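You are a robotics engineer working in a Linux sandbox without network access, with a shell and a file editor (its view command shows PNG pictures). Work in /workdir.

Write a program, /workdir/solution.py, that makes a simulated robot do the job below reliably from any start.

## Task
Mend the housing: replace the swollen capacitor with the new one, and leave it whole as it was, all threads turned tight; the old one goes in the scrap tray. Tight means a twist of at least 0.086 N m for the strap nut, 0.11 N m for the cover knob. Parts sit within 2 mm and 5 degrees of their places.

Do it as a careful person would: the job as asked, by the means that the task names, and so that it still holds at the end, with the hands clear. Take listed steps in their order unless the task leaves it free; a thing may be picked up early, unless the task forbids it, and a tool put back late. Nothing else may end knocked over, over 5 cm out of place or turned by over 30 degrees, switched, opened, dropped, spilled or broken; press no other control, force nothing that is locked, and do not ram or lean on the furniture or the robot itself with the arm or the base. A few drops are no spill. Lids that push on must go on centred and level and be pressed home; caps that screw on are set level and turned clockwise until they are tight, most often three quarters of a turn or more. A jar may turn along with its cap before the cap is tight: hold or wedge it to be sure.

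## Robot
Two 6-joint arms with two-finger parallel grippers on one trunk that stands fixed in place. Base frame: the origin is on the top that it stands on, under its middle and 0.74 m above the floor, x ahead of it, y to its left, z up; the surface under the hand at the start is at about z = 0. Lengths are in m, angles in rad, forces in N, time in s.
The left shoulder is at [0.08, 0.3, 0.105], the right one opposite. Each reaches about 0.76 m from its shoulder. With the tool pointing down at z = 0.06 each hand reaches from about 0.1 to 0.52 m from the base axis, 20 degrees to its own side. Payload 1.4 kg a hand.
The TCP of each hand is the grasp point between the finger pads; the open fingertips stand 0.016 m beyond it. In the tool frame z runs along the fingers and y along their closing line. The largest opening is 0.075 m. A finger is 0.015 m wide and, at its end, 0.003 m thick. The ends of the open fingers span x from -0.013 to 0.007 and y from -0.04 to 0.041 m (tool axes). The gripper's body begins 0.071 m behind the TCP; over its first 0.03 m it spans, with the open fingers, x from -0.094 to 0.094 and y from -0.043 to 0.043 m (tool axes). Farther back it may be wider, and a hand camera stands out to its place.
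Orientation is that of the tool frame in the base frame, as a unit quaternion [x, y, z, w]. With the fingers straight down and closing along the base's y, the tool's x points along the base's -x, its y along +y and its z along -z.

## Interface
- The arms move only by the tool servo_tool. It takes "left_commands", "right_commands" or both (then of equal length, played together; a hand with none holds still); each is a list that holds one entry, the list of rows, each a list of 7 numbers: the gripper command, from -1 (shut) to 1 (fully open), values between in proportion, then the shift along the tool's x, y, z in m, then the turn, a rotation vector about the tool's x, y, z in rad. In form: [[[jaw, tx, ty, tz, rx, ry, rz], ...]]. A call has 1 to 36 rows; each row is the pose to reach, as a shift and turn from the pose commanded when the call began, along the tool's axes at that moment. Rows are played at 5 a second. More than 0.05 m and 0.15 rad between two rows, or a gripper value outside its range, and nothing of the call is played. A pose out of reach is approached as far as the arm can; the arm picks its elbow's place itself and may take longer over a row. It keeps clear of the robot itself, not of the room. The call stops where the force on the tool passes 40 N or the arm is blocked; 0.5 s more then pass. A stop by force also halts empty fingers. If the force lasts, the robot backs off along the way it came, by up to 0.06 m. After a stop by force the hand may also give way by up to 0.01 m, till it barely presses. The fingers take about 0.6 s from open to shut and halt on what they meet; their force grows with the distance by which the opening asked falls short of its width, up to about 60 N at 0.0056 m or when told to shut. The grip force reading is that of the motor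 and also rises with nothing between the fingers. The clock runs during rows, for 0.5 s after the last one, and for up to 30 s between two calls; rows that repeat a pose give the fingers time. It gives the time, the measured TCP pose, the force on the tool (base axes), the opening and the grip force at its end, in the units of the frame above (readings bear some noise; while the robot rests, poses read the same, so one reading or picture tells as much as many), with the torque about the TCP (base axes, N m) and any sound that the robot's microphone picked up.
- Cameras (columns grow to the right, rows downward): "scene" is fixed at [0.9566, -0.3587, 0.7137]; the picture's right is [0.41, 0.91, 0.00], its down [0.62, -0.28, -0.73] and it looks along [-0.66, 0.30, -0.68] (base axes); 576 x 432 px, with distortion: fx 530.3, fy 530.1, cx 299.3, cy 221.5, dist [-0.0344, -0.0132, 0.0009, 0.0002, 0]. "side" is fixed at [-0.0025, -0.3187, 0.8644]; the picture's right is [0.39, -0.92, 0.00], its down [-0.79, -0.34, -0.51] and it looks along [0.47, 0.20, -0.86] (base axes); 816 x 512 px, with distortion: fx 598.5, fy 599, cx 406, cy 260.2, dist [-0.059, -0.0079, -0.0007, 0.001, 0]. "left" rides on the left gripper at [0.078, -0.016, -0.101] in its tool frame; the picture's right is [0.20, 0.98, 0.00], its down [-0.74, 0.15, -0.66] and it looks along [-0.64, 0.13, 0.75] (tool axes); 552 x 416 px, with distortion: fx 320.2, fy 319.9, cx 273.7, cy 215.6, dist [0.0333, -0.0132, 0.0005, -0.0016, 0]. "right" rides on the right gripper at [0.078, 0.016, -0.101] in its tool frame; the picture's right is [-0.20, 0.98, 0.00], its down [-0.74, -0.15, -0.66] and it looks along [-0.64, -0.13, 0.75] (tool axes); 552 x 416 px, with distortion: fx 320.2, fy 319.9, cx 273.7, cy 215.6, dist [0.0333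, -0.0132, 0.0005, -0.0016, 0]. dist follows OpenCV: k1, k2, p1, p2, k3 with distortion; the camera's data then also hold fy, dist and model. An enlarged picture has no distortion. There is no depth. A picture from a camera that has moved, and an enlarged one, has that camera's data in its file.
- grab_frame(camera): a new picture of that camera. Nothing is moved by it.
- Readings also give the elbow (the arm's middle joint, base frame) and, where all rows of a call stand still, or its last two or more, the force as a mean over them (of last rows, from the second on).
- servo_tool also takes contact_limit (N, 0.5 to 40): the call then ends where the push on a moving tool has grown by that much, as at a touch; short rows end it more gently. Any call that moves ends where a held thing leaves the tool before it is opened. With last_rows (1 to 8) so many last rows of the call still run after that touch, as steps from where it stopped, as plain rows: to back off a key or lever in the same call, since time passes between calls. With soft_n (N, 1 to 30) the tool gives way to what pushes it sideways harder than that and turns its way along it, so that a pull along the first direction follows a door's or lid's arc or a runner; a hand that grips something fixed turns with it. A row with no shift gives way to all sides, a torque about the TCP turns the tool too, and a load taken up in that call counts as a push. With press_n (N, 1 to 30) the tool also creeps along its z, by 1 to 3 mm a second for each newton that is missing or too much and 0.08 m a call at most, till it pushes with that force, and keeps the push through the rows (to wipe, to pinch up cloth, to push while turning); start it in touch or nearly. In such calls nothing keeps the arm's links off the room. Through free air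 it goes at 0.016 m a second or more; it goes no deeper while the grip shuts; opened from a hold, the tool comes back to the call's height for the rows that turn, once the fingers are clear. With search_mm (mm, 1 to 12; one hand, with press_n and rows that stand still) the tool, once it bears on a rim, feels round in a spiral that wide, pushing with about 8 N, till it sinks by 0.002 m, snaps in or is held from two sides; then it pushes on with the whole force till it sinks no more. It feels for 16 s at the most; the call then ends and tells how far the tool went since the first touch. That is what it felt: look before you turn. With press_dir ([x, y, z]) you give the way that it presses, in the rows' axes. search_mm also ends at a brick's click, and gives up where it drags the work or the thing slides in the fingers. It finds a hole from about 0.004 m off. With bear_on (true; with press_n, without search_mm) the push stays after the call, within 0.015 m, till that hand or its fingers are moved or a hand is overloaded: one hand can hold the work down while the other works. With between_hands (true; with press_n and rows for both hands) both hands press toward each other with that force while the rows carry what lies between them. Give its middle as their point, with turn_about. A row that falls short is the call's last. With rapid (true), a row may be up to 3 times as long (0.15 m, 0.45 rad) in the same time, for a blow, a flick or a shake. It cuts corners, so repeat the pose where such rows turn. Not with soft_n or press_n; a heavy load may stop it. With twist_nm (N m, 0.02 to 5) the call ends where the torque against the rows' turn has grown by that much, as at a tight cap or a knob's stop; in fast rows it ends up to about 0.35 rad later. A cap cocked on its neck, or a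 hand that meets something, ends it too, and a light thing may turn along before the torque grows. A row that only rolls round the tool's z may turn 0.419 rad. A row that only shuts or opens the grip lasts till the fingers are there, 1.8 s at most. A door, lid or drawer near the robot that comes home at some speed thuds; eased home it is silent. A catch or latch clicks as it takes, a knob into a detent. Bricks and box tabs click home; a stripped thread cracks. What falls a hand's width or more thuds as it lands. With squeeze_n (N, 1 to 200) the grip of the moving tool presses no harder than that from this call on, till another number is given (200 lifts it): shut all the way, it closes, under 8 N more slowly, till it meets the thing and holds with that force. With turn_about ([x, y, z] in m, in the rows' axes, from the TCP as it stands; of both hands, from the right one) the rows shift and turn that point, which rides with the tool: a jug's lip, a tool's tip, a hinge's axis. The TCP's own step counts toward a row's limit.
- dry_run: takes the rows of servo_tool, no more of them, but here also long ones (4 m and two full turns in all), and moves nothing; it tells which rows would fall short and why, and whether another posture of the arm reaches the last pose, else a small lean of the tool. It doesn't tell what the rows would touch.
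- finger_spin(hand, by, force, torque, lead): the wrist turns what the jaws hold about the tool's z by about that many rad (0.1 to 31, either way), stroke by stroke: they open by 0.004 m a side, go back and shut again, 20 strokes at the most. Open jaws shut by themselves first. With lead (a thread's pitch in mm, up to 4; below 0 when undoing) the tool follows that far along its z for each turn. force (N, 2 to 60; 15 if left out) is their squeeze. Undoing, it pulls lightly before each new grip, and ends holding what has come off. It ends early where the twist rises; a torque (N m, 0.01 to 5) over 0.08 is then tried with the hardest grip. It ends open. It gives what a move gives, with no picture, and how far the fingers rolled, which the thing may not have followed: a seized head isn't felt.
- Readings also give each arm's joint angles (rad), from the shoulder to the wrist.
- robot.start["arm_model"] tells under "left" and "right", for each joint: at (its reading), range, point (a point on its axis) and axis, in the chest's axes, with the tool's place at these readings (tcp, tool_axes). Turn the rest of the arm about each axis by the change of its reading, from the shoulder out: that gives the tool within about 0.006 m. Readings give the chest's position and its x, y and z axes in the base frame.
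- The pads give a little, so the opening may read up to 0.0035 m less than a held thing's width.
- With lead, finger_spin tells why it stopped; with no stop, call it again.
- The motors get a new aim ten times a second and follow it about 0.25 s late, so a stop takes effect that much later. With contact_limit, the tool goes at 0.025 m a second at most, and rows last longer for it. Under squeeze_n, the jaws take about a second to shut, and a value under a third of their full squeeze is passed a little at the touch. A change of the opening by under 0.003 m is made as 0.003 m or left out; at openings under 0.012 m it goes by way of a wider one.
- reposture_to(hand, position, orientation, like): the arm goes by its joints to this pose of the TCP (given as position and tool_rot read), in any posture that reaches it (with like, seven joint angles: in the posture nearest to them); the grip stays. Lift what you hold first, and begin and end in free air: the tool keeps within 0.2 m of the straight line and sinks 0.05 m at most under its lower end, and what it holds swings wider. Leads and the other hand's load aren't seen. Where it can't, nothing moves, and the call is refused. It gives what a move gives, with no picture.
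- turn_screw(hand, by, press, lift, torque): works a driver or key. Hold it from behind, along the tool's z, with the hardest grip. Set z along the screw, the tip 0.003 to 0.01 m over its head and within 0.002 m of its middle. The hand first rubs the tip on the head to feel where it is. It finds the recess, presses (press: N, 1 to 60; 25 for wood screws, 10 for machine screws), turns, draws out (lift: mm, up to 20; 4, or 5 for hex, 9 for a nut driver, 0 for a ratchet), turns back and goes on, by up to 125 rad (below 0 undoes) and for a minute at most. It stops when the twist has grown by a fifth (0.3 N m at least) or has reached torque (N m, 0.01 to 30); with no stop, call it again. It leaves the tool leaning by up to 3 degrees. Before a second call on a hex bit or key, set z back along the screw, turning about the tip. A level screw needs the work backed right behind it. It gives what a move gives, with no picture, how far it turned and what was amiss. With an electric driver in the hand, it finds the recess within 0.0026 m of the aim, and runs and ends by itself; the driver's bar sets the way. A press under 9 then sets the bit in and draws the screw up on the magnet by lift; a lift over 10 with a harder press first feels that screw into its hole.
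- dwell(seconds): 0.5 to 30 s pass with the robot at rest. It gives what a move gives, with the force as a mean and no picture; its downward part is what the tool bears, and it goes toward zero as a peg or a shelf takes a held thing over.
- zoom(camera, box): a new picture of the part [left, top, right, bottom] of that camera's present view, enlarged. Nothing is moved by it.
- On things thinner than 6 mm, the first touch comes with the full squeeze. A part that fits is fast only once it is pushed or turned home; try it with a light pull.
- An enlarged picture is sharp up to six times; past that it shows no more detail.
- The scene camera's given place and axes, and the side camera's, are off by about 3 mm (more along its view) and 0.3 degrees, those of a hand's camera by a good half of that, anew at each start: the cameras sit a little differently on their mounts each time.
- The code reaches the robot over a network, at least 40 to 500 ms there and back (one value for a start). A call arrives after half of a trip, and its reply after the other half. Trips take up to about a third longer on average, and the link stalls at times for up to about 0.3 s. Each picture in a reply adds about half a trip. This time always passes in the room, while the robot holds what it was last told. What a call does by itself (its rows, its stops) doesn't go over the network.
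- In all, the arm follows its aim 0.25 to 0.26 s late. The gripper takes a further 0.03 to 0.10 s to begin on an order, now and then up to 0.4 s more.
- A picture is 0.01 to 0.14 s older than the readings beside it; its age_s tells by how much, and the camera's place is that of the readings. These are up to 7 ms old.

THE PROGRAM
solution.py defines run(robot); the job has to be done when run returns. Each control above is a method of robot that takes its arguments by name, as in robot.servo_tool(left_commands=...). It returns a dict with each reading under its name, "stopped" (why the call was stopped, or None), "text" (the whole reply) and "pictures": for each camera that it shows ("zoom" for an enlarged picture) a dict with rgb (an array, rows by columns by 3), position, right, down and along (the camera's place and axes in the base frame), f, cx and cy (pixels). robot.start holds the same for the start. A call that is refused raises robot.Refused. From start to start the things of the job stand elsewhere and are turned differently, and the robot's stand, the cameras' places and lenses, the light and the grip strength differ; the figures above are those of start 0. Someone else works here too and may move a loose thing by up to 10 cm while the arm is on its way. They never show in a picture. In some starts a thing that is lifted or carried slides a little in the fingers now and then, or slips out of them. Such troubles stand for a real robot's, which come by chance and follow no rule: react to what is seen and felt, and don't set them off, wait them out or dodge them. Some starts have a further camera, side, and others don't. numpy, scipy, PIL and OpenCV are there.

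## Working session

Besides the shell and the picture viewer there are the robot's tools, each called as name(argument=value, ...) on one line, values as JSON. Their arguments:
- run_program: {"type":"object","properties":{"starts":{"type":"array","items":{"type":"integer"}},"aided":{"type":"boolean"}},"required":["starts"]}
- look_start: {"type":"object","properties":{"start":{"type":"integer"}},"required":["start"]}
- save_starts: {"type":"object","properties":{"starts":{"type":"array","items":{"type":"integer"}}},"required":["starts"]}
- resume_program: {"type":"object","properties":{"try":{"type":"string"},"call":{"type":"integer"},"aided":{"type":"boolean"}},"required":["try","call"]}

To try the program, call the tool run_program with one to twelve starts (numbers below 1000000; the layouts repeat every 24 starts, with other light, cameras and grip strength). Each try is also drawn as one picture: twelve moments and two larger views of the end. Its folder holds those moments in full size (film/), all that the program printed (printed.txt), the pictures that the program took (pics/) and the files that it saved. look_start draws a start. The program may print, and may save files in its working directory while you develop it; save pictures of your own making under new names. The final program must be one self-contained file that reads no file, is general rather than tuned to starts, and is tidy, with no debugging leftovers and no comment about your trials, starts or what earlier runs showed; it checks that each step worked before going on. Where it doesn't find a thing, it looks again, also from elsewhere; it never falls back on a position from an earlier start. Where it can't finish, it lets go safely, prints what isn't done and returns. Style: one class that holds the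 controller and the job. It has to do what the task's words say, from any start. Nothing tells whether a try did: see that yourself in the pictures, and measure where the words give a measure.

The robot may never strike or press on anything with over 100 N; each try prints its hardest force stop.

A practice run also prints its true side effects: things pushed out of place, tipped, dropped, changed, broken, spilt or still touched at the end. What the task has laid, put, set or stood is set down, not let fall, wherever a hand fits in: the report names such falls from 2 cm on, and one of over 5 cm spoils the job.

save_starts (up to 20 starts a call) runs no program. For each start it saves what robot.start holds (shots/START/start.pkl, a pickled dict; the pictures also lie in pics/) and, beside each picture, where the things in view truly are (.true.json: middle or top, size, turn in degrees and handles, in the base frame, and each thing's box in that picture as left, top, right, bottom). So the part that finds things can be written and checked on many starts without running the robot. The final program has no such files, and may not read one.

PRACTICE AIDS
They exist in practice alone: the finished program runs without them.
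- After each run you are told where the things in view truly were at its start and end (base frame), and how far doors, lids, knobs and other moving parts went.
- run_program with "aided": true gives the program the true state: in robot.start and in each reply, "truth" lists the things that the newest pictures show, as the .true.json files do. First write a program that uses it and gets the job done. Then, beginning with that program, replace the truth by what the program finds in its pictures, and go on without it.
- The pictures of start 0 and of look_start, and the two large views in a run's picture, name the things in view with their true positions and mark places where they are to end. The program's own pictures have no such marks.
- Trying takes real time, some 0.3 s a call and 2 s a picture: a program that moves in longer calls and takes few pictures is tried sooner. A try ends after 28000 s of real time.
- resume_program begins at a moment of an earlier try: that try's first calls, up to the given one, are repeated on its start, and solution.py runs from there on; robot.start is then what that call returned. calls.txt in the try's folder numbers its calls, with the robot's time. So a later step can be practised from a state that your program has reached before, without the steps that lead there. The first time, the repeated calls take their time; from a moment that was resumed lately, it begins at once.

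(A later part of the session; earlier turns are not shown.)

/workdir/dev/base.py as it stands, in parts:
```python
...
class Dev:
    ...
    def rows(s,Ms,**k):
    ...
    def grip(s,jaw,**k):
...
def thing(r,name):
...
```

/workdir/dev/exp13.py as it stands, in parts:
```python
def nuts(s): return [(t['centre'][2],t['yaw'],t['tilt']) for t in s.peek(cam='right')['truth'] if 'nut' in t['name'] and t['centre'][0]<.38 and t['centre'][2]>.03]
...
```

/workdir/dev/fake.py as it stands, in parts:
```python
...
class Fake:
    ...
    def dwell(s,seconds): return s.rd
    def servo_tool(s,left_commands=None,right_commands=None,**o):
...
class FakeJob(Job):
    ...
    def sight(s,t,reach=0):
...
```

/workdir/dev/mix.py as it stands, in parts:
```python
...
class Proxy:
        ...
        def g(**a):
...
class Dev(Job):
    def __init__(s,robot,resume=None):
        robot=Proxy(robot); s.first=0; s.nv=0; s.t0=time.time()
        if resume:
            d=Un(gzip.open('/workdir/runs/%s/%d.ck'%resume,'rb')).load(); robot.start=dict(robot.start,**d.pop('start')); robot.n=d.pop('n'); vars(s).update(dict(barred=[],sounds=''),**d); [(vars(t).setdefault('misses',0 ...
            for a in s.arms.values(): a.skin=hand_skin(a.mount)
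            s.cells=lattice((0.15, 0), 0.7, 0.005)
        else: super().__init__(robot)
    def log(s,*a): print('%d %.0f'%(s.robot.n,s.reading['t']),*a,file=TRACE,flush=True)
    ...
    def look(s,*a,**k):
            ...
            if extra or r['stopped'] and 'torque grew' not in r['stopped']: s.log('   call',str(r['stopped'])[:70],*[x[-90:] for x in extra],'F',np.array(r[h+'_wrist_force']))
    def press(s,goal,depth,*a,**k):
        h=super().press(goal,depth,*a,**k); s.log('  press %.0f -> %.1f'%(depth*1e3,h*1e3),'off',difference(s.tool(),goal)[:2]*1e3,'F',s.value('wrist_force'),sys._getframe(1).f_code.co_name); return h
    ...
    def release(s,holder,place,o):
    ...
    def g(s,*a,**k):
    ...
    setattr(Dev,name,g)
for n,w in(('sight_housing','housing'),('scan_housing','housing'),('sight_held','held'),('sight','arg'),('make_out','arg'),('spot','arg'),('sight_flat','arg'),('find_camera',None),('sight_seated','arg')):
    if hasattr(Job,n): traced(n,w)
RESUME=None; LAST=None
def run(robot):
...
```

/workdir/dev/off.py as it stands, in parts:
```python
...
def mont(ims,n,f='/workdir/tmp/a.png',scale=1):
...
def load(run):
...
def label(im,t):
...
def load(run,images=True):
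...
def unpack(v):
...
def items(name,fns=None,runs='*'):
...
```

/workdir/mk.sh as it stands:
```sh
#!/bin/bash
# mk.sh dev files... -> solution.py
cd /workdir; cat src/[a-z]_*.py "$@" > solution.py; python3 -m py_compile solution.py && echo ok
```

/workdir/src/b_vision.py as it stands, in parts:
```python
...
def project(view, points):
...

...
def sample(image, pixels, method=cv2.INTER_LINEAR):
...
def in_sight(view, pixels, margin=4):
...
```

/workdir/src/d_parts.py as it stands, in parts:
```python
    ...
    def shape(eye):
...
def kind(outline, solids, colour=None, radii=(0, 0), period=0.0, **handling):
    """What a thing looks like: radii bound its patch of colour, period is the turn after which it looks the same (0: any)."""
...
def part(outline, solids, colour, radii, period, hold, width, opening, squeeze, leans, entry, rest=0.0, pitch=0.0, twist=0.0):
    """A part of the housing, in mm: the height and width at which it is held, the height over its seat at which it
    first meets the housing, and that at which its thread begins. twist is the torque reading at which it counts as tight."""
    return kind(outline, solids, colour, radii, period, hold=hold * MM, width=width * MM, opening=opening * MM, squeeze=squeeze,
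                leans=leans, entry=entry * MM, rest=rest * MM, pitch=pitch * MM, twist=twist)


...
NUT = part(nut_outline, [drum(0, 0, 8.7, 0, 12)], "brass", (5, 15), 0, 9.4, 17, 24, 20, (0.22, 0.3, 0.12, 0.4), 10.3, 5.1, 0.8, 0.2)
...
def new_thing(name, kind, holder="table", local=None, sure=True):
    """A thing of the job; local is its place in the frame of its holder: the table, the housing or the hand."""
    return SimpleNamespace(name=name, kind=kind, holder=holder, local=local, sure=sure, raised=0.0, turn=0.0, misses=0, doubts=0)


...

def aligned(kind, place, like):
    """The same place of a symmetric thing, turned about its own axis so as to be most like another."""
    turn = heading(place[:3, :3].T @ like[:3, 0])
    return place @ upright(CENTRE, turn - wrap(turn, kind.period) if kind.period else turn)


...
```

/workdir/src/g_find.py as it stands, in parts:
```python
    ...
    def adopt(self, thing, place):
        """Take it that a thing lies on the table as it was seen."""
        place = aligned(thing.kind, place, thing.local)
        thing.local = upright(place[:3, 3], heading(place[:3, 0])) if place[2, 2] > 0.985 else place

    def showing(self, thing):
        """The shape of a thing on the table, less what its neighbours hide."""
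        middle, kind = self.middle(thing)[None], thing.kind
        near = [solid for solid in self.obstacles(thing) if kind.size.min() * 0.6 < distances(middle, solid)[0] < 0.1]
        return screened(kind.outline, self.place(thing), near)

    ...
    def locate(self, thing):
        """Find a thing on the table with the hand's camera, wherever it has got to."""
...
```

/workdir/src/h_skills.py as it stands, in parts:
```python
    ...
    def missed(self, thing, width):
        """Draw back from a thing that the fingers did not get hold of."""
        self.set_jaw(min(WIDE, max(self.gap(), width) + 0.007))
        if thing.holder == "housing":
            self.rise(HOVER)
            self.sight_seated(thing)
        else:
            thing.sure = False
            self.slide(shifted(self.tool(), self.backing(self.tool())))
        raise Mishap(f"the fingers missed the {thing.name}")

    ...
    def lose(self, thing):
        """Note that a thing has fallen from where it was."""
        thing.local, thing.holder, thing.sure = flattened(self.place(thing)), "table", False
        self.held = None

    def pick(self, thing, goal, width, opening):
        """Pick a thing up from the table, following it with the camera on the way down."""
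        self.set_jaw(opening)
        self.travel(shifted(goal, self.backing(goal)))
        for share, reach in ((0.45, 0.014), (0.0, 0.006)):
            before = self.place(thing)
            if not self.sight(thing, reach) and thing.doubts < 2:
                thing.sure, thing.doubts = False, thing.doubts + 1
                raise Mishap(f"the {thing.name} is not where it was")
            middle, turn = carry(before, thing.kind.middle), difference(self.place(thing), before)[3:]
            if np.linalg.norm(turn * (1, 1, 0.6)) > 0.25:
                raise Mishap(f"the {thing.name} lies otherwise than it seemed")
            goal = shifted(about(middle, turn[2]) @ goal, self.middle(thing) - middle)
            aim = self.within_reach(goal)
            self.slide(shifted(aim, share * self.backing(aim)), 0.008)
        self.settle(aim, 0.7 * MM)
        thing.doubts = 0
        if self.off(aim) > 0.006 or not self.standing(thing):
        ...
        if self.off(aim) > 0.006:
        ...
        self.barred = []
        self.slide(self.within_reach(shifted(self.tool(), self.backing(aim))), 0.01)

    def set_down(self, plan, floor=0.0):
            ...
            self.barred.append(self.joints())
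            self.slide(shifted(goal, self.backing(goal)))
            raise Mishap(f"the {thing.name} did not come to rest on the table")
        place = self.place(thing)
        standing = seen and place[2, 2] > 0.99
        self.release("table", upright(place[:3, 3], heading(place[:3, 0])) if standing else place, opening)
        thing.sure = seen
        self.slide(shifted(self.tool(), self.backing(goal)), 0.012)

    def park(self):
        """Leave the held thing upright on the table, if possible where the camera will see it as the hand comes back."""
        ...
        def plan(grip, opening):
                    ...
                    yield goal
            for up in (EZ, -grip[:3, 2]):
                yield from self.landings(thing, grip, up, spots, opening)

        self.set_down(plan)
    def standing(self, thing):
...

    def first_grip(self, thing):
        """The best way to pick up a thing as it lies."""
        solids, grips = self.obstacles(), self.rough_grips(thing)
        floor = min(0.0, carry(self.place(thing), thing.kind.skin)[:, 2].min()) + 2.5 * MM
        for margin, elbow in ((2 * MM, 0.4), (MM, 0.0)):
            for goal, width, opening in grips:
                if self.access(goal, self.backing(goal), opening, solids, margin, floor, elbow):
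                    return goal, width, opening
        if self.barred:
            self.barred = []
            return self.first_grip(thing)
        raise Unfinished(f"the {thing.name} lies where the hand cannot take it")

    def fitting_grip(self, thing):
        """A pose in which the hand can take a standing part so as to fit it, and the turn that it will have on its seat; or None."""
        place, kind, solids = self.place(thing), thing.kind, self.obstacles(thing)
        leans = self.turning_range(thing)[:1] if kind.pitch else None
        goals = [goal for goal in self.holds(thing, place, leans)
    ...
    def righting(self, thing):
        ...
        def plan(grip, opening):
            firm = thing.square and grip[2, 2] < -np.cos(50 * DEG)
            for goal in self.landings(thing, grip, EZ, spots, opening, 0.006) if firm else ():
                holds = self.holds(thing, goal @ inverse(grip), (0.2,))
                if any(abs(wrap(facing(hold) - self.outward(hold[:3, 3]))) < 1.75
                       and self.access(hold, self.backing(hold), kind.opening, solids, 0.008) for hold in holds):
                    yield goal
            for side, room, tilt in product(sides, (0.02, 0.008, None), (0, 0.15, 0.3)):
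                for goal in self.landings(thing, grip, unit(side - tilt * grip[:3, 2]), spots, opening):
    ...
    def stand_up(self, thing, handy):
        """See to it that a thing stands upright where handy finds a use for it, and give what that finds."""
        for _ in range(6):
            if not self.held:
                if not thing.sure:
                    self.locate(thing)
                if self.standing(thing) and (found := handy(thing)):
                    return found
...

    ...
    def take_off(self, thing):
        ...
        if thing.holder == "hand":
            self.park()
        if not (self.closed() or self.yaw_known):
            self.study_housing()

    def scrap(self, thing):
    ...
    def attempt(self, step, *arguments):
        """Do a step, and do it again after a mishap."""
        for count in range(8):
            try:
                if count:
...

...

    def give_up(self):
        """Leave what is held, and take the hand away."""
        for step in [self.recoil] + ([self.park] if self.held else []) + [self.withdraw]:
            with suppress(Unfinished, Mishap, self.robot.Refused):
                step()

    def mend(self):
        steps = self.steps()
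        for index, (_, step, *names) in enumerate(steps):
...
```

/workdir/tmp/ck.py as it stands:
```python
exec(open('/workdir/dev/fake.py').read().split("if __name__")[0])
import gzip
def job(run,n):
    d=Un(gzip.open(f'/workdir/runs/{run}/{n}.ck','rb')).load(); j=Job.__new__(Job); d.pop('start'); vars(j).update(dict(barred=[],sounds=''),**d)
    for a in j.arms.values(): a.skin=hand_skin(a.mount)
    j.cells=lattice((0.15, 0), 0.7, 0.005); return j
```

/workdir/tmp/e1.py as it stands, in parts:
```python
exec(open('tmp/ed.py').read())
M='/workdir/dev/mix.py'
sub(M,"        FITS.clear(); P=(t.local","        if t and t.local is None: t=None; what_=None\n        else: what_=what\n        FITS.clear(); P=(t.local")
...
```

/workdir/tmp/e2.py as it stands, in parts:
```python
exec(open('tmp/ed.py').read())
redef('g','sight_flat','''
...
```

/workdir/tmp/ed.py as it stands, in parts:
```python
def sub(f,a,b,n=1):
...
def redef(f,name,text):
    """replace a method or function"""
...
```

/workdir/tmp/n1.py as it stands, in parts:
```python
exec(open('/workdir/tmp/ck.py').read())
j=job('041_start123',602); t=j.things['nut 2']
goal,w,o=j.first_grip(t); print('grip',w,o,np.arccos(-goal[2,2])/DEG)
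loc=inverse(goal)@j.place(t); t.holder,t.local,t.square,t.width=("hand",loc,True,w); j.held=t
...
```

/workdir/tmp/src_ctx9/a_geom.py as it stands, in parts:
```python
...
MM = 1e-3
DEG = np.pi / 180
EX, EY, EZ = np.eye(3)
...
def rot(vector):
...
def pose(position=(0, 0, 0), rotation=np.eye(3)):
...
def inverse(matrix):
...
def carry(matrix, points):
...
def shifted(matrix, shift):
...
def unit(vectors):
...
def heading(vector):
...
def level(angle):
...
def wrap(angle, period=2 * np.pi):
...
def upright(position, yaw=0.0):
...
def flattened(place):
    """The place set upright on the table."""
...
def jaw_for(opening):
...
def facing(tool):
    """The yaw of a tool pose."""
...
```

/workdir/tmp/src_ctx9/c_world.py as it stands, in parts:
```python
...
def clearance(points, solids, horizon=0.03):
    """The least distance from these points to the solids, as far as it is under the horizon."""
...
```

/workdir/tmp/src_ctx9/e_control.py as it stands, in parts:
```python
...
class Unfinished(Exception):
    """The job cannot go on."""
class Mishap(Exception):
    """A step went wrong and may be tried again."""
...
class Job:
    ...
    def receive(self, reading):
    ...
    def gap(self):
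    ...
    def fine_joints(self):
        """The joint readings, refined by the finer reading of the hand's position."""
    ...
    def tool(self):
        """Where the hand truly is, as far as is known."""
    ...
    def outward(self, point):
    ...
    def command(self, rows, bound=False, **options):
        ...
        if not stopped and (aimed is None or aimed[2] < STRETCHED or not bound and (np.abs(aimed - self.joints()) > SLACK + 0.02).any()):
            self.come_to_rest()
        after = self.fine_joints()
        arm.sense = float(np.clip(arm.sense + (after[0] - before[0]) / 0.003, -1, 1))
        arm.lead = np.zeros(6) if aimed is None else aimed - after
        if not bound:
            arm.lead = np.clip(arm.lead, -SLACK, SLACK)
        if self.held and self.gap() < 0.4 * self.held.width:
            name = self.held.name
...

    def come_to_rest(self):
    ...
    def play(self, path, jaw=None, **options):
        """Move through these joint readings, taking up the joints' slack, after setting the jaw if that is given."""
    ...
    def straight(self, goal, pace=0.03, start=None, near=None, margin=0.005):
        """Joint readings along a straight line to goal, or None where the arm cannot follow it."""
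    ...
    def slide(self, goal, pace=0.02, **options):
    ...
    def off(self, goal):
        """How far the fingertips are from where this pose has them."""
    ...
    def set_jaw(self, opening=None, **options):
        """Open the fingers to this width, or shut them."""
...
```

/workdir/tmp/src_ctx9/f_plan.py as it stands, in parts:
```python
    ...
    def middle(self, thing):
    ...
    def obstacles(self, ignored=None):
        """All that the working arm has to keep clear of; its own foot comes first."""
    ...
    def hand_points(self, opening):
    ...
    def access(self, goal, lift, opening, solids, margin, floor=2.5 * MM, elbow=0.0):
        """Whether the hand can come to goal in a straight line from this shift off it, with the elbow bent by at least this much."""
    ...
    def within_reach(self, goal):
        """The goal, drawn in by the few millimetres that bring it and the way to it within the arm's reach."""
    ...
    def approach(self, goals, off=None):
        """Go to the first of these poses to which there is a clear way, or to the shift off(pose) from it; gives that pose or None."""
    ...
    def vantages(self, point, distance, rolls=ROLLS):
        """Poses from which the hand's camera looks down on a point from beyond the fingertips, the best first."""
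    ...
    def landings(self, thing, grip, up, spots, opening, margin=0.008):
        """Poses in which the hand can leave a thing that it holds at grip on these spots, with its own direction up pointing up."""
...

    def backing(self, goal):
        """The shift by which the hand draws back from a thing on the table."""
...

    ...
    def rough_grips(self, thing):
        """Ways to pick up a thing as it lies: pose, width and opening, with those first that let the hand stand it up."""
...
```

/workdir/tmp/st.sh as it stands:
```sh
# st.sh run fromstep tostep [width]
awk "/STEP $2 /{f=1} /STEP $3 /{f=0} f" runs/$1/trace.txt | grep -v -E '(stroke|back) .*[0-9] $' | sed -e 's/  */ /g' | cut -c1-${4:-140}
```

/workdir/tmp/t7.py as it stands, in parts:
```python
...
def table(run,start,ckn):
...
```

```bash
cd /workdir && cat > tmp/n2.py <<'EOF'
exec(open('/workdir/dev/off.py').read())
import os
R=[]
for r in sorted(glob.glob('runs/04*_start*')+glob.glob('runs/038*')):
    run=os.path.basename(r); d=load(run,False)
    for s in d.sights:
        if s.fn in('sight','make_out') and 'nut' in s.name and s.v in d.views:
            v=d.views[s.v]; P=s.after
            T=[t for n,t in v.truth.items() if 'nut' in n]
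            if not T: continue
            t=min(T,key=lambda t:np.linalg.norm(carry(P,NUT.middle)-t['centre']))
            R.append((run,s.v,dict(vars(v)),P,t))
pickle.dump(R,open('tmp/nuts.pkl','wb')); print(len(R)); print(R[-1][4])
EOF
python3 tmp/n2.py; cat > tmp/n3.py <<'EOF'
exec(open('/workdir/dev/off.py').read())
R=pickle.load(open('tmp/nuts.pkl','rb')); ims=[]; rows=[]
for run,n,v,P,t in R:
    v=unpack(SimpleNamespace(**v)); eye=carry(inverse(P),v.pose[:3,3]); z=0.01185*(eye[2]>0.006); c=abs(unit(eye-z*EZ)[2])
    pts=np.array([[r*level(a)+z*EZ for r in np.array([4.4,5.2,6,6.8])*MM] for a in np.arange(64)*np.pi/32])
    px=project(v,carry(P,pts)); g=sample(v.image,px).mean(-1).mean(1); F=np.abs(np.fft.rfft(g))/32
    rows.append((run[2:3]+':'+run.split('start')[1],n,t['tilt'],c,in_sight(v,px).mean(),g.mean(),F[1],np.linalg.norm(F[2:5]),np.linalg.norm(F[5:20])))
    u=project(v,carry(P,z*EZ)); h=0.011*v.focal[0]/np.linalg.norm(eye)
    ims.append(cv2.resize(cv2.getRectSubPix(v.rgb,(int(2*h),int(2*h)),tuple(u)),(110,110)))
up=np.array([r[3:] for r in rows if r[2]<10]); print(len(up)); print(np.percentile(up,[5,50,90,97,100],axis=0).round(3))
k=[i for i,r in enumerate(rows) if r[2]>10]; k=k[:6]+[i for i in k[6:] if rows[i][2]>100 or rows[i][1]>140]+k[6:40:4]
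k+=sorted([i for i,r in enumerate(rows) if r[2]<10],key=lambda i:-rows[i][-2])[:10]
for j,i in enumerate(k): print(j,*rows[i][:3],np.round(rows[i][3:],3).tolist())
mont([label(ims[i],j) for j,i in enumerate(k)],10)
EOF
python3 tmp/n3.py
```

```text
142
{'name': 'strap nut', 'centre': [0.412, 0.33, 0.006], 'size': [0.018, 0.018, 0.012], 'yaw': -137.0, 'tilt': 0, 'foot_top_z': [0.0, 0.012]}
84
[[0.71 1.   3.76 0.01 0.   0.  ]
 [0.74 1.   4.23 0.03 0.01 0.01]
 [0.79 1.   4.67 0.11 0.03 0.01]
 [0.79 1.   4.76 0.22 0.08 0.02]
 [0.84 1.   4.86 0.36 0.17 0.02]]
0 1:123 60 90 [0.028, 1.0, 4.52, 0.247, 0.117, 0.152]
1 1:123 61 90 [0.486, 1.0, 4.468, 0.043, 0.016, 0.007]
2 1:123 62 90 [0.511, 1.0, 4.513, 0.03, 0.015, 0.007]
3 1:123 65 90 [0.481, 1.0, 4.48, 0.089, 0.016, 0.006]
4 1:123 66 90 [0.926, 1.0, 4.473, 0.022, 0.019, 0.024]
5 1:123 67 90 [0.968, 1.0, 4.437, 0.089, 0.04, 0.041]
6 1:123 130 180 [0.993, 1.0, 5.387, 0.199, 0.105, 0.09]
7 1:123 131 180 [0.776, 1.0, 4.117, 0.115, 0.045, 0.046]
8 1:123 132 180 [0.714, 1.0, 3.807, 0.049, 0.042, 0.02]
9 1:123 142 180 [0.784, 1.0, 4.025, 0.107, 0.02, 0.045]
10 1:123 143 180 [0.725, 1.0, 3.779, 0.038, 0.04, 0.013]
11 1:123 153 180 [0.783, 1.0, 4.061, 0.108, 0.017, 0.044]
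12 1:123 154 180 [0.725, 1.0, 3.716, 0.039, 0.033, 0.011]
13 1:123 157 180 [0.941, 1.0, 4.321, 0.268, 0.125, 0.085]
14 1:123 158 180 [0.79, 1.0, 4.119, 0.103, 0.014, 0.043]
15 1:123 159 180 [0.72, 1.0, 3.761, 0.03, 0.029, 0.018]
16 1:123 162 90 [0.499, 1.0, 4.536, 0.295, 0.134, 0.029]
17 1:123 163 90 [0.314, 1.0, 4.247, 0.138, 0.149, 0.059]
18 1:123 164 90 [0.359, 1.0, 4.337, 0.071, 0.067, 0.031]
19 1:123 168 90 [0.09, 1.0, 4.487, 0.183, 0.203, 0.124]
20 1:123 169 90 [0.949, 1.0, 3.94, 0.054, 0.094, 0.113]
21 1:123 170 90 [0.972, 1.0, 3.904, 0.122, 0.146, 0.11]
22 1:123 70 90 [0.929, 1.0, 4.474, 0.011, 0.014, 0.011]
23 1:123 76 90 [0.941, 1.0, 4.377, 0.027, 0.015, 0.012]
24 1:123 82 90 [0.965, 1.0, 4.374, 0.02, 0.012, 0.023]
25 1:123 90 90 [0.948, 1.0, 4.384, 0.027, 0.015, 0.013]
26 1:123 96 90 [0.931, 1.0, 4.482, 0.025, 0.014, 0.01]
27 1:123 102 90 [0.968, 1.0, 4.258, 0.01, 0.011, 0.019]
28 1:123 110 90 [0.948, 1.0, 4.459, 0.025, 0.014, 0.013]
29 1:123 116 90 [0.929, 1.0, 4.426, 0.021, 0.013, 0.011]
30 1:123 122 90 [0.976, 1.0, 4.403, 0.057, 0.024, 0.028]
31 8:108 66 0 [0.782, 1.0, 4.447, 0.259, 0.165, 0.021]
32 1:124 60 0 [0.838, 1.0, 4.36, 0.362, 0.102, 0.011]
33 1:124 70 0 [0.774, 1.0, 4.245, 0.259, 0.086, 0.01]
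34 8:73 62 0 [0.717, 1.0, 3.556, 0.076, 0.082, 0.018]
35 0:109 65 0 [0.778, 1.0, 4.528, 0.186, 0.07, 0.019]
36 0:104 66 0 [0.721, 1.0, 3.78, 0.064, 0.038, 0.011]
37 1:126 86 0 [0.726, 1.0, 4.352, 0.083, 0.038, 0.009]
38 0:109 75 0 [0.721, 1.0, 4.137, 0.1, 0.034, 0.018]
39 1:126 75 0 [0.786, 1.0, 4.573, 0.067, 0.031, 0.007]
40 8:98 61 0 [0.74, 1.0, 4.457, 0.149, 0.03, 0.007]
```

View /workdir/tmp/a.png

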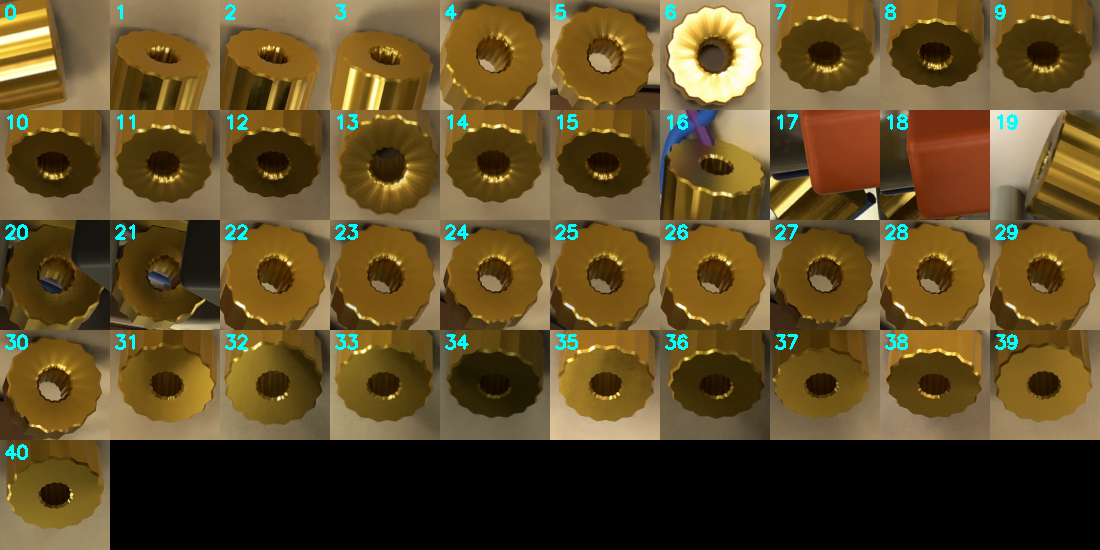

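```bash
cd /workdir && grep -n "def raising" -A8 src/a_geom.py; grep -n "def tip_at" -A8 src/a_geom.py; grep -n "^TIP\|^CENTRE\|^EX" src/a_geom.py; cat tmp/f.sh; cat dev/fake.py | head -80; bash tmp/st.sh 041_start125 16 17 | head -50
```

```text
110:def raising(direction):
111-    """The least rotation that makes this direction point up."""
112-    axis = np.cross(direction, EZ)
113-    size = np.linalg.norm(axis)
114-    return rot((axis / size if size > 1e-6 else EX) * np.arctan2(size, direction[2]))
115-
116-
117-def about(point, angle):
118-    """A turn round the upright line through a point."""
100:def tip_at(point, yaw, lean=0.0):
101-    """The tool pose that has this point between the ends of the fingers."""
102-    return tool_down(point, yaw, lean) @ pose(-TIP)
103-
104-
105-def facing(tool):
106-    """The yaw of a tool pose."""
107-    return heading(tool[:3, 1]) - np.pi / 2
108-
14:EX, EY, EZ = np.eye(3)
15:TIP = 0.012 * EZ  # the point between the ends of the fingers, in the tool frame
16:CENTRE = np.zeros(3)
export OMP_NUM_THREADS=1; cd /workdir; a=(); b=(); i=0
for k in "$@"; do if ((i%2)); then b+=($k); else a+=($k); fi; ((i++)); done
(timeout 560 python3 dev/fake.py "${a[@]}" | uniq | cut -c1-700 > tmp/fa.txt & timeout 560 python3 dev/fake.py "${b[@]}" | uniq | cut -c1-700 > tmp/fb.txt; wait); cat tmp/fa.txt tmp/fb.txt
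"""kinematic stand-in for planning tests"""
exec(open('/workdir/dev/off.py').read()); exec(''.join(open(f).read() for f in sorted(glob.glob('/workdir/src/[e-y]_*.py'))))
class Fake:
    class Refused(Exception): pass
    def __init__(s,k,side=True):
        s.start=pickle.load(open(f'/workdir/shots/{k}/start.pkl','rb')); s.rd={a:b for a,b in s.start.items()}; s.cmd={}; s.n=0; s.turns={}
        if not side: s.start['pictures'].pop('side')
    def grab_frame(s,camera): return s.start
    def dwell(s,seconds): return s.rd
    def servo_tool(s,left_commands=None,right_commands=None,**o):
        j=s.job; h='left' if left_commands else 'right'; rows=np.array((left_commands or right_commands)[0]); arm=j.arms[h]; s.n+=1
        q=np.array(s.rd[h+'_joint angles'])[JOINTS]; C=s.cmd.get(h,chain(arm,q)[0]); last=np.zeros(6); stop=None; tq=0; gap=s.rd[h+'_finger_gap']
        assert 1<=len(rows)<=36
        for r in rows:
            d=r[1:]-last; last=r[1:]; k=3 if o.get('rapid') else 1
            assert np.linalg.norm(d[:3])<=.05*k and np.linalg.norm(rotvec(rot(r[4:])@rot(r[4:]-d[3:]).T))<=.15*k,('row',d)
            want=(r[0]+1)*.0375; T=j.true_chain(q)[0]; near=None
            if j.held: near=j.held
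            elif want<gap:
                c=[t for t in j.things.values() if hasattr(t.kind,'hold') and not(t.holder=='housing' and j.closed() and t.name not in('knob','cover'))]
                near=min(c,key=lambda t:np.linalg.norm(carry(j.place(t),[0,0,t.kind.hold if j.place(t)[2,2]>.99 else t.kind.middle[2]])-carry(T,[0,0,.012])),default=None)
            else: near=getattr(s,'near',None)
            w=0
            if near:
                P=carry(inverse(T)@j.place(near),np.vstack([skin(x,.003) for x in near.kind.solids[-1:]])); P=P[(np.abs(P[:,0])<.009)&(np.abs(P[:,2]-.008)<.007)&(np.abs(P[:,1])<.04)]
                w=np.ptp(P[:,1])-.001 if len(P) else 0
                if j.place(near)[2,2]>.99 and np.linalg.norm(carry(j.place(near),near.kind.hold*EZ)-carry(T,[0,0,.012]))<.012: w=near.kind.width-.001
                if j.held: w=j.held.width
            s.near=near if want<w else None
            gap=max(want,min(w,gap))
            G=C@pose(r[1:4],rot(r[4:])); qc=solve_joints(arm,G,q,-.02)
            if qc is None: print('   SHORT'); continue
            q1=q+np.sign(qc-q)*(np.abs(qc-q)-SLACK).clip(0); T1=j.true_chain(q1)[0]; dz=0; t=s.near
            if t is not None:
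                L=j.held.local if j.held else None
                if t.kind.pitch and (t.holder=='housing' or j.held and np.linalg.norm((T1@L)[:2,3]-j.home(t)[:2,3])<.004):
                    u=s.turns.get(t.name,0.); z=(T1@L)[2,3]-j.home(t)[2,3] if j.held else carry(T1,[0,0,.012])[2]-t.kind.hold-j.home(t)[2,3]
                    if u<6 or z<t.kind.rest+.0005: u+=wrap(facing(T1)-facing(T))/2/np.pi
                    if u<-.01:
                        tq=.3; stop='twist' if 'twist_nm' in o else None; s.turns[t.name]=-.009; break
                    s.turns[t.name]=u=min(u,6); dz=u*t.kind.pitch-z
                    if u>=6: dz=max(dz,0)
                elif j.held:
                    P=T1@L; floor=.004 if j.in_tray(t) else 0
                    dz=max(0,floor-carry(P,t.kind.skin)[:,2].min())
                    if hasattr(t,'seat') and np.linalg.norm(P[:2,3]-j.home(t)[:2,3])<.004: dz=max(dz,j.home(t)[2,3]-P[2,3])
            if dz:
                q2=solve_joints(arm,shifted(chain(arm,q1)[0],dz*EZ),q1,-.02); q1=q1 if q2 is None else q2
            q=q1; s.rd['t']+=.2
        s.cmd[h]=G if not stop else chain(arm,q)[0]; a=np.zeros(7); a[JOINTS]=q
        s.rd=dict(s.rd,t=s.rd['t']+.9,stopped=stop,text='',heard='snap',**{h+'_wrist_torque':[0,0,tq],h+'_joint angles':a,h+'_position':chain(arm,q)[0][:3,3],h+'_finger_gap':gap})
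        return s.rd
def true_place(t,kind):
    R=rot(EZ*t['yaw']*DEG)@rot(EX*t['tilt']*DEG); return pose(np.array(t['centre'])-R@kind.middle,R)
class FakeJob(Job):
    def __init__(s,k,side=True):
        r=Fake(k,side); r.job=s; super().__init__(r); s.T=truths(k); s.log=[]; s.t0=time.time(); s.looks=0
    def look(s,*a): s.looks+=1; s.robot.rd['t']+=.6; return s.arm.lens
    def find_camera(s): return True
    def map_table(s,views):
        if views[0] is not s.arm.lens: super().map_table(views)
    def take_stock(s):
        V=s.room_views(); s.survey(V); T=s.T
        if 'new capacitor' not in s.things: s.things['new capacitor']=new_thing(name='new capacitor',kind=CAPACITOR,holder='table',local=pose(np.array(T.get('new capacitor',T['spares board'])['centre'])*(1,1,0)),sure=False)
        for n,tn,kind in(('tray','scrap tray',TRAY),('board','spares board',BOARD)):
            if tn in T: s.things[n]=new_thing(name=n,kind=kind,holder='table',local=flattened(true_place(T[tn],kind)),sure=True)
        s.map_table(V)
    def sight_housing(s,reach=0,view=None):
        s.looks+=1; s.robot.rd['t']+=.6
        if not s.closed() and not s.yaw_known:
            p=s.housing(); s.move_housing(upright(p[:3,3],s.T['brown switch housing']['yaw']*DEG)); s.things['cover'].seat=inverse(s.housing())@p@s.things['cover'].seat; s.yaw_known=True
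        return True
    def sight(s,t,reach=0):
        s.looks+=1
        if t.local[2,2]>.99: t.local=upright(t.local[:3,3],heading(t.local[:3,0]))
        return True
    def sight_held(s,*a,**k): return True
    def sight_seated(s,t,*a,**k): return 0,0
    def spot(s,t,point):
        if t.name=='new capacitor' and not getattr(t,'seen',0): t.local=true_place(s.T[t.name],t.kind); t.seen=1
598 1124 == STEP 16 fit the knob real 835
598 1124 range lean 0.22 span 3.70
601 1129 sight knob d[ 0.7 -0.7 -0. ] r[ 0. 0. -0.] sup 0.94 n73 v86 err[-6. -2. 0.]
603 1131 sight knob d[ 0.2 -0.3 0.3] r[0. 0. 0.] sup 0.97 n73 v87 err[-6. -2. 0.]
607 1136 grasp knob lean 13 r 237
608 1138 gap 23.8/24.0
609 1140 range lean 0.22 span 3.70
610 1142 call stopped in row 4 (left hand): the held thing left the tool; the comman F [ 1.5 0.4 -0.1]
610 1142 !! Mishap a move was cut short: stopped in row 4 (left hand): the held thing left the tool; the comm @ put_on>start_thread>seat>tra
611 1145 !! Mishap the knob slipped out of the fingers @ put_on>fetch>stand_up>set_down>approach>play>command>command
618 1152 make_out knob d[ 5.7 149. -0.2] r[ 0. 0. -0.1] sup 0.95 n74 v90 err[-7. -1. -0.]
618 1152 spot knob d[ 5.7 149. -0.2] r[ 0. 0. -0.1] err[-7. -1. -0.]
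618 1152 range lean 0.22 span 3.70
621 1158 sight False knob d[0. 0. 0.] r[0. 0. 0.] sup 0.00 n62 v91 err[60. 26. -0.]
621 1158 !! Mishap the knob is not where it was @ put_on>fetch>pick
625 1163 spot False knob d[0. 0. 0.] r[0. 0. 0.] err[60. 26. -0.]
630 1166 make_out knob d[-67.6 -25.9 -1.1] r[ 0. 0. -0.1] sup 0.93 n73 v94 err[-8. -0. -1.]
630 1166 spot knob d[-67.6 -25.9 -1.1] r[ 0. 0. -0.1] err[-8. -0. -1.]
630 1166 range lean 0.22 span 3.70
633 1173 sight knob d[ 1.8 -0.1 0.9] r[ 0. 0. -0.] sup 0.90 n73 v95 err[-6. -0. -0.]
635 1175 sight knob d[ 0. -0.6 0.5] r[ 0. 0. -0.] sup 0.90 n74 v96 err[-6. -1. 0.]
639 1180 grasp knob lean 13 r 161
640 1182 gap 24.3/24.0
641 1184 range lean 0.22 span 3.70
644 1187 sight_held knob d[-0.4 0.2 -1.2] r[-0. -0.6 0. ] sup 1.00 n33 v98
644 1187 sight_housing housing d[ 0.2 -0.2 0. ] r[0. 0. 0.1] err[-6. -4. -1.] mis 16
649 1194 press 3 -> 2.2 off [-0.5 -0.7] F [-2.4 0.1 2.3] rests
650 1198 release knob housing [ 0. 0. 88.] tilt 0
652 1200 range lean 0.22 span 3.70
657 1214 sight_housing housing d[-0.2 0. 0. ] r[0. 0. 0.] sup 0.97 n112 v99 err[-6. -4. -1.] mis 13
670 1253 sight_housing housing d[0.1 0. 0. ] r[0. 0. 0.1] sup 0.97 n106 v100 err[-6. -3. -1.] mis 18
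682 1297 sight_housing housing d[-0. 0. 0.] r[0. 0. 0.] sup 0.96 n105 v101 err[-6. -3. -1.] mis 12
684 1303 stroke -1.52 pull 0 raised 0.2 d[-0.3 0.5 -1.8] gap 23.7 Tz -0.17 STOP
691 1312 sight_housing housing d[ 0. -0.1 0. ] r[0. 0. 0.1] sup 0.97 n116 v102 err[-6. -4. -1.] mis 12
692 1312 sight_seated h 1.4 tilt 1.2 knob d[ 0. -0.1 0. ] r[0. 0. 0.1] sup 0.96 n73 v103 err[-6. -4. 0.]
```

```bash
cd /workdir && cat > tmp/e3.py <<'EOF'
exec(open('tmp/ed.py').read())
# slips
sub('e',"""            self.come_to_rest()
        after = self.fine_joints()""","""            self.come_to_rest()
        elif stopped and self.held:
            self.receive(self.robot.dwell(seconds=1.5))
        after = self.fine_joints()""")
sub('e',"self.gap() < 0.4 * self.held.width:","self.gap() < 0.75 * min(self.held.width, self.held.kind.size.min()):")
redef('e','rise','''
    def draw_back(self, shift):
        """Move the hand as much of this shift as the arm can, or else straight up."""
        shifts = (share * way for way in (shift, np.linalg.norm(shift) * EZ) for share in (1, 0.8, 0.6, 0.3))
        self.play(next(filter(None, (self.straight(shifted(self.tool(), way), 0.01) for way in shifts)), []))

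    def rise(self, height):
        self.draw_back(height * EZ)
''')
sub('h',"            self.slide(shifted(self.tool(), self.backing(self.tool())))\n","            self.draw_back(self.backing(self.tool()))\n")
sub('h',"        self.slide(self.within_reach(shifted(self.tool(), self.backing(aim))), 0.01)\n","        self.draw_back(self.within_reach(shifted(self.tool(), self.backing(aim)))[:3, 3] - self.tool()[:3, 3])\n")
sub('h',"        self.slide(shifted(self.tool(), self.backing(goal)), 0.012)\n","        self.draw_back(self.backing(goal))\n")
sub('h',"            self.slide(shifted(goal, self.backing(goal)))\n","            self.draw_back(self.backing(goal))\n")
# tilted release
sub('d',"""    return kind(outline, solids, colour, radii, period, hold=hold * MM, width=width * MM, opening=opening * MM, squeeze=squeeze,
                leans=leans, entry=entry * MM, rest=rest * MM, pitch=pitch * MM, twist=twist)""",
"""    shape = kind(outline, solids, colour, radii, period, hold=hold * MM, width=width * MM, opening=opening * MM, squeeze=squeeze,
                 leans=leans, entry=entry * MM, rest=rest * MM, pitch=pitch * MM, twist=twist)
    shape.tilts = (0, 0.15, 0.3, 0.45) if shape.size[2] < 0.02 else (0,)  # those from which it settles upright
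    return shape""")
sub('h',"standing = seen and place[2, 2] > 0.99","standing = seen and place[2, 2] > np.cos(thing.kind.tilts[-1] + 0.14)")
sub('h',"upright(place[:3, 3], heading(place[:3, 0])) if standing else place, opening)","upright(place[:3, 3] * (1, 1, 0) + floor * EZ, heading(place[:3, 0])) if standing else place, opening)")
sub('h',"""            firm = thing.square and grip[2, 2] < -np.cos(50 * DEG)
            for goal in self.landings(thing, grip, EZ, spots, opening, 0.006) if firm else ():
                holds = self.holds(thing, goal @ inverse(grip), (0.2,))
                if any(abs(wrap(facing(hold) - self.outward(hold[:3, 3]))) < 1.75
                       and self.access(hold, self.backing(hold), kind.opening, solids, 0.008) for hold in holds):
                    yield goal
""","""            for goal in self.standings(thing, grip, spots, opening, 0.006) if thing.square or len(kind.tilts) > 1 else ():
                holds = self.holds(thing, flattened(goal @ inverse(grip)), (0.2,))
                if any(abs(wrap(facing(hold) - self.outward(hold[:3, 3]))) < 1.75
                       and self.access(hold, self.backing(hold), kind.opening, solids, 0.008) for hold in holds):
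                    yield goal
""")
sub('f','''    def backing(self, goal):''','''    def standings(self, thing, grip, spots, opening, margin=0.008):
        """Poses in which the hand can leave a thing so that it stands, leaning it as little as keeps the hand off the table."""
        for tilt in thing.kind.tilts:
            up = unit(EZ - np.tan(tilt) * unit(grip[:3, 2] * (1, 1, 0)))
            if -grip[:3, 2] @ up > np.cos(50 * DEG) and (carry(grip, self.hand_points(opening)) @ up).min() > (thing.kind.skin @ up).min():
                yield from self.landings(thing, grip, up, spots, opening, margin)

    def backing(self, goal):''')
sub('h',"""            for up in (EZ, -grip[:3, 2]):
                yield from self.landings(thing, grip, up, spots, opening)
""","""            yield from self.standings(thing, grip, spots, opening)
            yield from self.landings(thing, grip, -grip[:3, 2], spots, opening)
""")
# nothing else between the fingers
redef('h','first_grip','''
    def first_grip(self, thing):
        """The best way to pick up a thing as it lies, with nothing else between the fingers."""
        solids, others, grips = self.obstacles(), self.obstacles(thing), self.rough_grips(thing)
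        uprights = [(place, size) for place, size in others if place[2, 3] > 0.02]
        floor = min(0.0, carry(self.place(thing), thing.kind.skin)[:, 2].min()) + 2.5 * MM
        for margin, elbow in ((2 * MM, 0.4), (MM, 0.0)):
            for goal, width, opening in grips:
                if (self.access(goal, self.backing(goal), opening, solids, margin, floor, elbow)
                        and clearance(carry(goal, self.hand_points(width)), others) > -MM
                        and all(clearance(carry(goal, self.hand_points(share * width)), uprights) > 0 for share in (0, 0.5))):
                    return goal, width, opening
        if self.barred:
            self.barred = []
            return self.first_grip(thing)
        raise Unfinished(f"the {thing.name} lies where the hand cannot take it")
''')
# which way up a nut is
sub('d',"misses=0, doubts=0)","misses=0, doubts=0,\n                           fallen=False)")
sub('d','''def aligned(kind, place, like):''','''def overturned(kind, place):
    """The place of a part that has been turned end over end about its middle."""
    return place @ pose(kind.middle, rot(EX * np.pi)) @ pose(-kind.middle)


def streaks(view, place):
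    """How strongly the upper face of a standing nut is streaked; its top is plain, and its underside has rays round the hole."""
    face = np.array([[radius * level(turn) for radius in np.linspace(4.4, 6.8, 4) * MM] for turn in np.arange(64) * np.pi / 32])
    shades = sample(view.image, project(view, face + carry(place, NUT.middle) + NUT.middle)).mean((1, 2))
    return np.linalg.norm(np.fft.rfft(shades)[5:20]) / 32


def aligned(kind, place, like):''')
sub('g','''        place = aligned(thing.kind, place, thing.local)
''','''        if thing.kind is NUT and thing.sure and place[:3, 2] @ thing.local[:3, 2] < -0.5:
            place = overturned(NUT, place)
        place = aligned(thing.kind, place, thing.local)
        thing.fallen |= place[2, 2] < 0.7
''')
sub('g','''    def showing(self, thing):''','''    def check_face(self, nut):
        """Look from above at a nut that has fallen, to see which way up it stands."""
        if self.approach(self.vantages(self.middle(nut), 0.1)) is not None and self.sight(nut) and self.standing(nut):
            if streaks(self.look(self.middle(nut), 0.02), nut.local) > 0.04:
                nut.local = overturned(NUT, nut.local)

    def showing(self, thing):''')
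sub('h','''        thing.local, thing.holder, thing.sure = flattened(self.place(thing)), "table", False''','''        thing.local, thing.holder, thing.sure, thing.fallen = flattened(self.place(thing)), "table", False, True''')
sub('h','''        for _ in range(6):
            if not self.held:
                if not thing.sure:
                    self.locate(thing)
''','''        for _ in range(8):
            if not self.held:
                if not thing.sure:
                    self.locate(thing)
                if thing.kind is NUT and thing.fallen and self.standing(thing):
                    self.check_face(thing)
''')
sub('h','''        self.park()
        raise Mishap(f"the {thing.name} does not go onto its seat")''','''        self.park()
        if kind is NUT and thing.fallen and self.standing(thing):
            thing.local = overturned(NUT, thing.local)
        raise Mishap(f"the {thing.name} does not go onto its seat")''')
sub('h',"        for count in range(8):\n            try:","        for count in range(12):\n            try:")
redef('h','give_up','''
    def give_up(self):
        """Leave what is held, and take the hand away."""
        for step in [self.recoil, self.park] * 3 + [self.withdraw]:
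            with suppress(Unfinished, Mishap, self.robot.Refused):
                if self.held or step != self.park:
                    step()
''')
M='/workdir/dev/mix.py'
sub(M,"vars(t).setdefault('doubts',0))","vars(t).setdefault('doubts',0),vars(t).setdefault('fallen',True if t.holder=='table' and t.local is not None and (t.local[2,2]<.7 or not t.sure) else False))")
sub(M,"('find_camera',None),","('find_camera',None),('check_face','arg'),")
sub('/workdir/tmp/ck.py',"    for a in j.arms","    [vars(t).setdefault('fallen',False) for t in j.things.values()]\n    for a in j.arms")
EOF
python3 tmp/e3.py; ./mk.sh dev/mix.py; sed -n 80,200p dev/fake.py
```

```text
ok
        if t.name=='new capacitor' and not getattr(t,'seen',0): t.local=true_place(s.T[t.name],t.kind); t.seen=1
        return True
    def release(s,holder,place,opening):
        t=s.held; T=s.tool()
        if holder=='table': s.log.append('%s>r%.0f%s'%(t.name[:3],s.reach(place[:3,3])*1000,'' if place[2,2]>.99 else 'L%.0f'%(np.arccos(place[2,2])/DEG)))
        super().release(holder,place,opening)
    def pick(s,t,goal,w,o):
        if t.local[2,2]<.99: s.log.append('[r%.0f l%.0f ro%.0f s%.0f o%.0f]'%(s.reach(goal[:3,3])*1000,np.arccos(-goal[2,2])/DEG,wrap(facing(goal)-s.outward(goal[:3,3]))/DEG,np.arccos(-goal[:3,2]@t.local[:3,2])/DEG,o*1000))
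        super().pick(t,goal,w,o)
    def turning_range(s,t):
        r=super().turning_range(t); x='%s:%.2f/%.1f'%(t.name[-2:],r[0],r[2]-r[1])
        if x not in s.log: s.log.append(x)
        return r
    def attempt(s,step,*a):
        import traceback
        def f(*a):
            try: return step(*a)
            except Mishap as e: print('  at',step.__name__,*[x.name for x in a],'>'.join(f.name for f in traceback.extract_tb(e.__traceback__)[1:]),e); raise Unfinished('mishap')
        return super().attempt(f,*a)
if __name__=='__main__':
    import traceback
    for k in map(int,sys.argv[1:]):
        j=FakeJob(k)
        try:
            for _,st,*n in j.steps(): j.attempt(st,*[j.things[x] for x in n])
            res='OK'
        except Unfinished as e: res=f'UNFINISHED {e}'
        except Exception: res=' '.join(f.name for f in traceback.extract_tb(sys.exc_info()[2]))+' '+traceback.format_exc()[-200:]
        print(k,j.arm.side[0],res,'| sim %.0f calls %d cpu %.0f |'%(j.robot.rd['t'],j.robot.n,time.time()-j.t0),' '.join(j.log),flush=True)
        pickle.dump({k:v for k,v in vars(j).items() if k not in('robot','things','held')},open('/workdir/tmp/fake.pkl','wb')) if 0 else 0
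```

```bash
cd /workdir && cat > tmp/e4.py <<'EOF'
exec(open('tmp/ed.py').read())
sub('h',"""        place = self.place(thing)
        standing = seen and place[2, 2] > np.cos(thing.kind.tilts[-1] + 0.14)
        self.release("table", upright(place[:3, 3] * (1, 1, 0) + floor * EZ, heading(place[:3, 0])) if standing else place, opening)
""","""        place = self.place(thing)
        if seen and place[2, 2] > np.cos(thing.kind.tilts[-1] + 0.14):
            place = shifted(flattened(place), carry(place, thing.kind.skin)[:, 2].min() * EZ)
        self.release("table", place, opening)
""")
M='/workdir/dev/mix.py'
sub(M,"    def press(s,goal,depth","""    def play(s,path,jaw=None,**o):
        if DROP and s.held and len(path)>2 and sys._getframe(1).f_code.co_name=='approach':
            if not hasattr(s,'rng'): s.rng=np.random.default_rng(int(s.robot.start['pictures']['scene']['rgb'].sum()) if s.robot.start['pictures']['scene'] else SEED); s.drops=0
            if s.drops<DROP['most'] and s.rng.random()<DROP.get(s.held.name.split()[0],0):
                s.drops+=1; k=s.rng.integers(1,len(path)); super().play(path[:k]); s.log(' DROP',s.held.name,s.middle(s.held)*1e3)
                s.robot.servo_tool(**{s.arm.side+'_commands':[[[jaw_for(s.gap()+.008),0,0,0,0,0,0]]]}); s.set_jaw(); s.set_jaw(); path=path[k:]
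        return super().play(path,jaw,**o)
    def press(s,goal,depth""")
sub(M,"RESUME=None; LAST=None","RESUME=None; LAST=None; DROP=None; SEED=1")
EOF
python3 tmp/e4.py; ./mk.sh dev/mix.py; cat tmp/r.sh; bash tmp/f.sh 0 1 3 7 8 11 20 22 | cut -c1-330
```

```text
ok
# r.sh run step [last]: build for a resume
cd /workdir; echo "RESUME=('$1',$2); LAST=${3:-None}" > tmp/cfg.py; ./mk.sh dev/mix.py tmp/cfg.py $4; grep -m1 "STEP $2 " runs/$1/trace.txt
0 r OK | sim 964 calls 402 cpu 39 | [r607 l51 ro30 s39 o54] new>r248 ob:0.22/3.0 kno>r245 cov>r356  1:0.22/3.5 nut>r277  2:0.22/3.5 nut>r299 str>r363 old>r264
3 l OK | sim 996 calls 415 cpu 53 | [r148 l0 ro79 s90 o54] new>r252L90 [r235 l51 ro-60 s39 o54] new>r241 ob:0.12/3.7 kno>r276 cov>r348  1:0.22/3.1 nut>r361  2:0.22/3.1 nut>r315 str>r240 old>r644L34
8 l OK | sim 952 calls 380 cpu 51 | [r203 l56 ro-45 s41 o54] new>r333 ob:0.22/3.7 kno>r409 cov>r435  1:0.30/3.1 nut>r277  2:0.22/3.1 nut>r241 str>r180 old>r553L17
20 l OK | sim 1086 calls 482 cpu 61 | [r276 l20 ro14 s90 o53] new>r438L90 [r407 l51 ro1 s39 o54] new>r387 ob:0.22/3.7 kno>r361 cov>r421  1:0.22/2.2 nut>r299  2:0.22/2.0 nut>r239 str>r174 old>r550L17
1 l OK | sim 1005 calls 424 cpu 49 | [r241 l0 ro-91 s90 o54] new>r255L90 [r237 l51 ro-60 s39 o54] new>r244 ob:0.22/3.3 kno>r362 cov>r241  1:0.22/3.1 nut>r345  2:0.22/3.1 nut>r301 str>r422 old>r603L26
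7 r OK | sim 1003 calls 417 cpu 50 | [r659 l53 ro33 s96 o56] new>r503L90 [r474 l51 ro24 s39 o54] new>r240 ob:0.22/3.3 kno>r249 cov>r359  1:0.22/3.1 nut>r292  2:0.22/3.3 nut>r357 str>r199 old>r224
11 l OK | sim 1045 calls 449 cpu 94 | [r544 l28 ro1 s118 o54] new>r230L90 [r252 l20 ro-0 s110 o54] new>r221L90 [r239 l20 ro-91 s90 o53] new>r255L90 [r228 l51 ro-35 s39 o54] new>r249 ob:0.22/3.3 kno>r357 cov>r241  1:0.22/3.1 nut>r275  2:0.22/3.1 nut>r374 str>r216 old>r208
22 l OK | sim 1088 calls 482 cpu 54 | [r193 l0 ro74 s90 o53] new>r258L90 [r230 l51 ro-29 s39 o54] new>r246 ob:0.22/3.7 kno>r242 cov>r355  1:0.22/2.2 nut>r357  2:0.22/2.0 nut>r302 str>r209 old>r597L26
```

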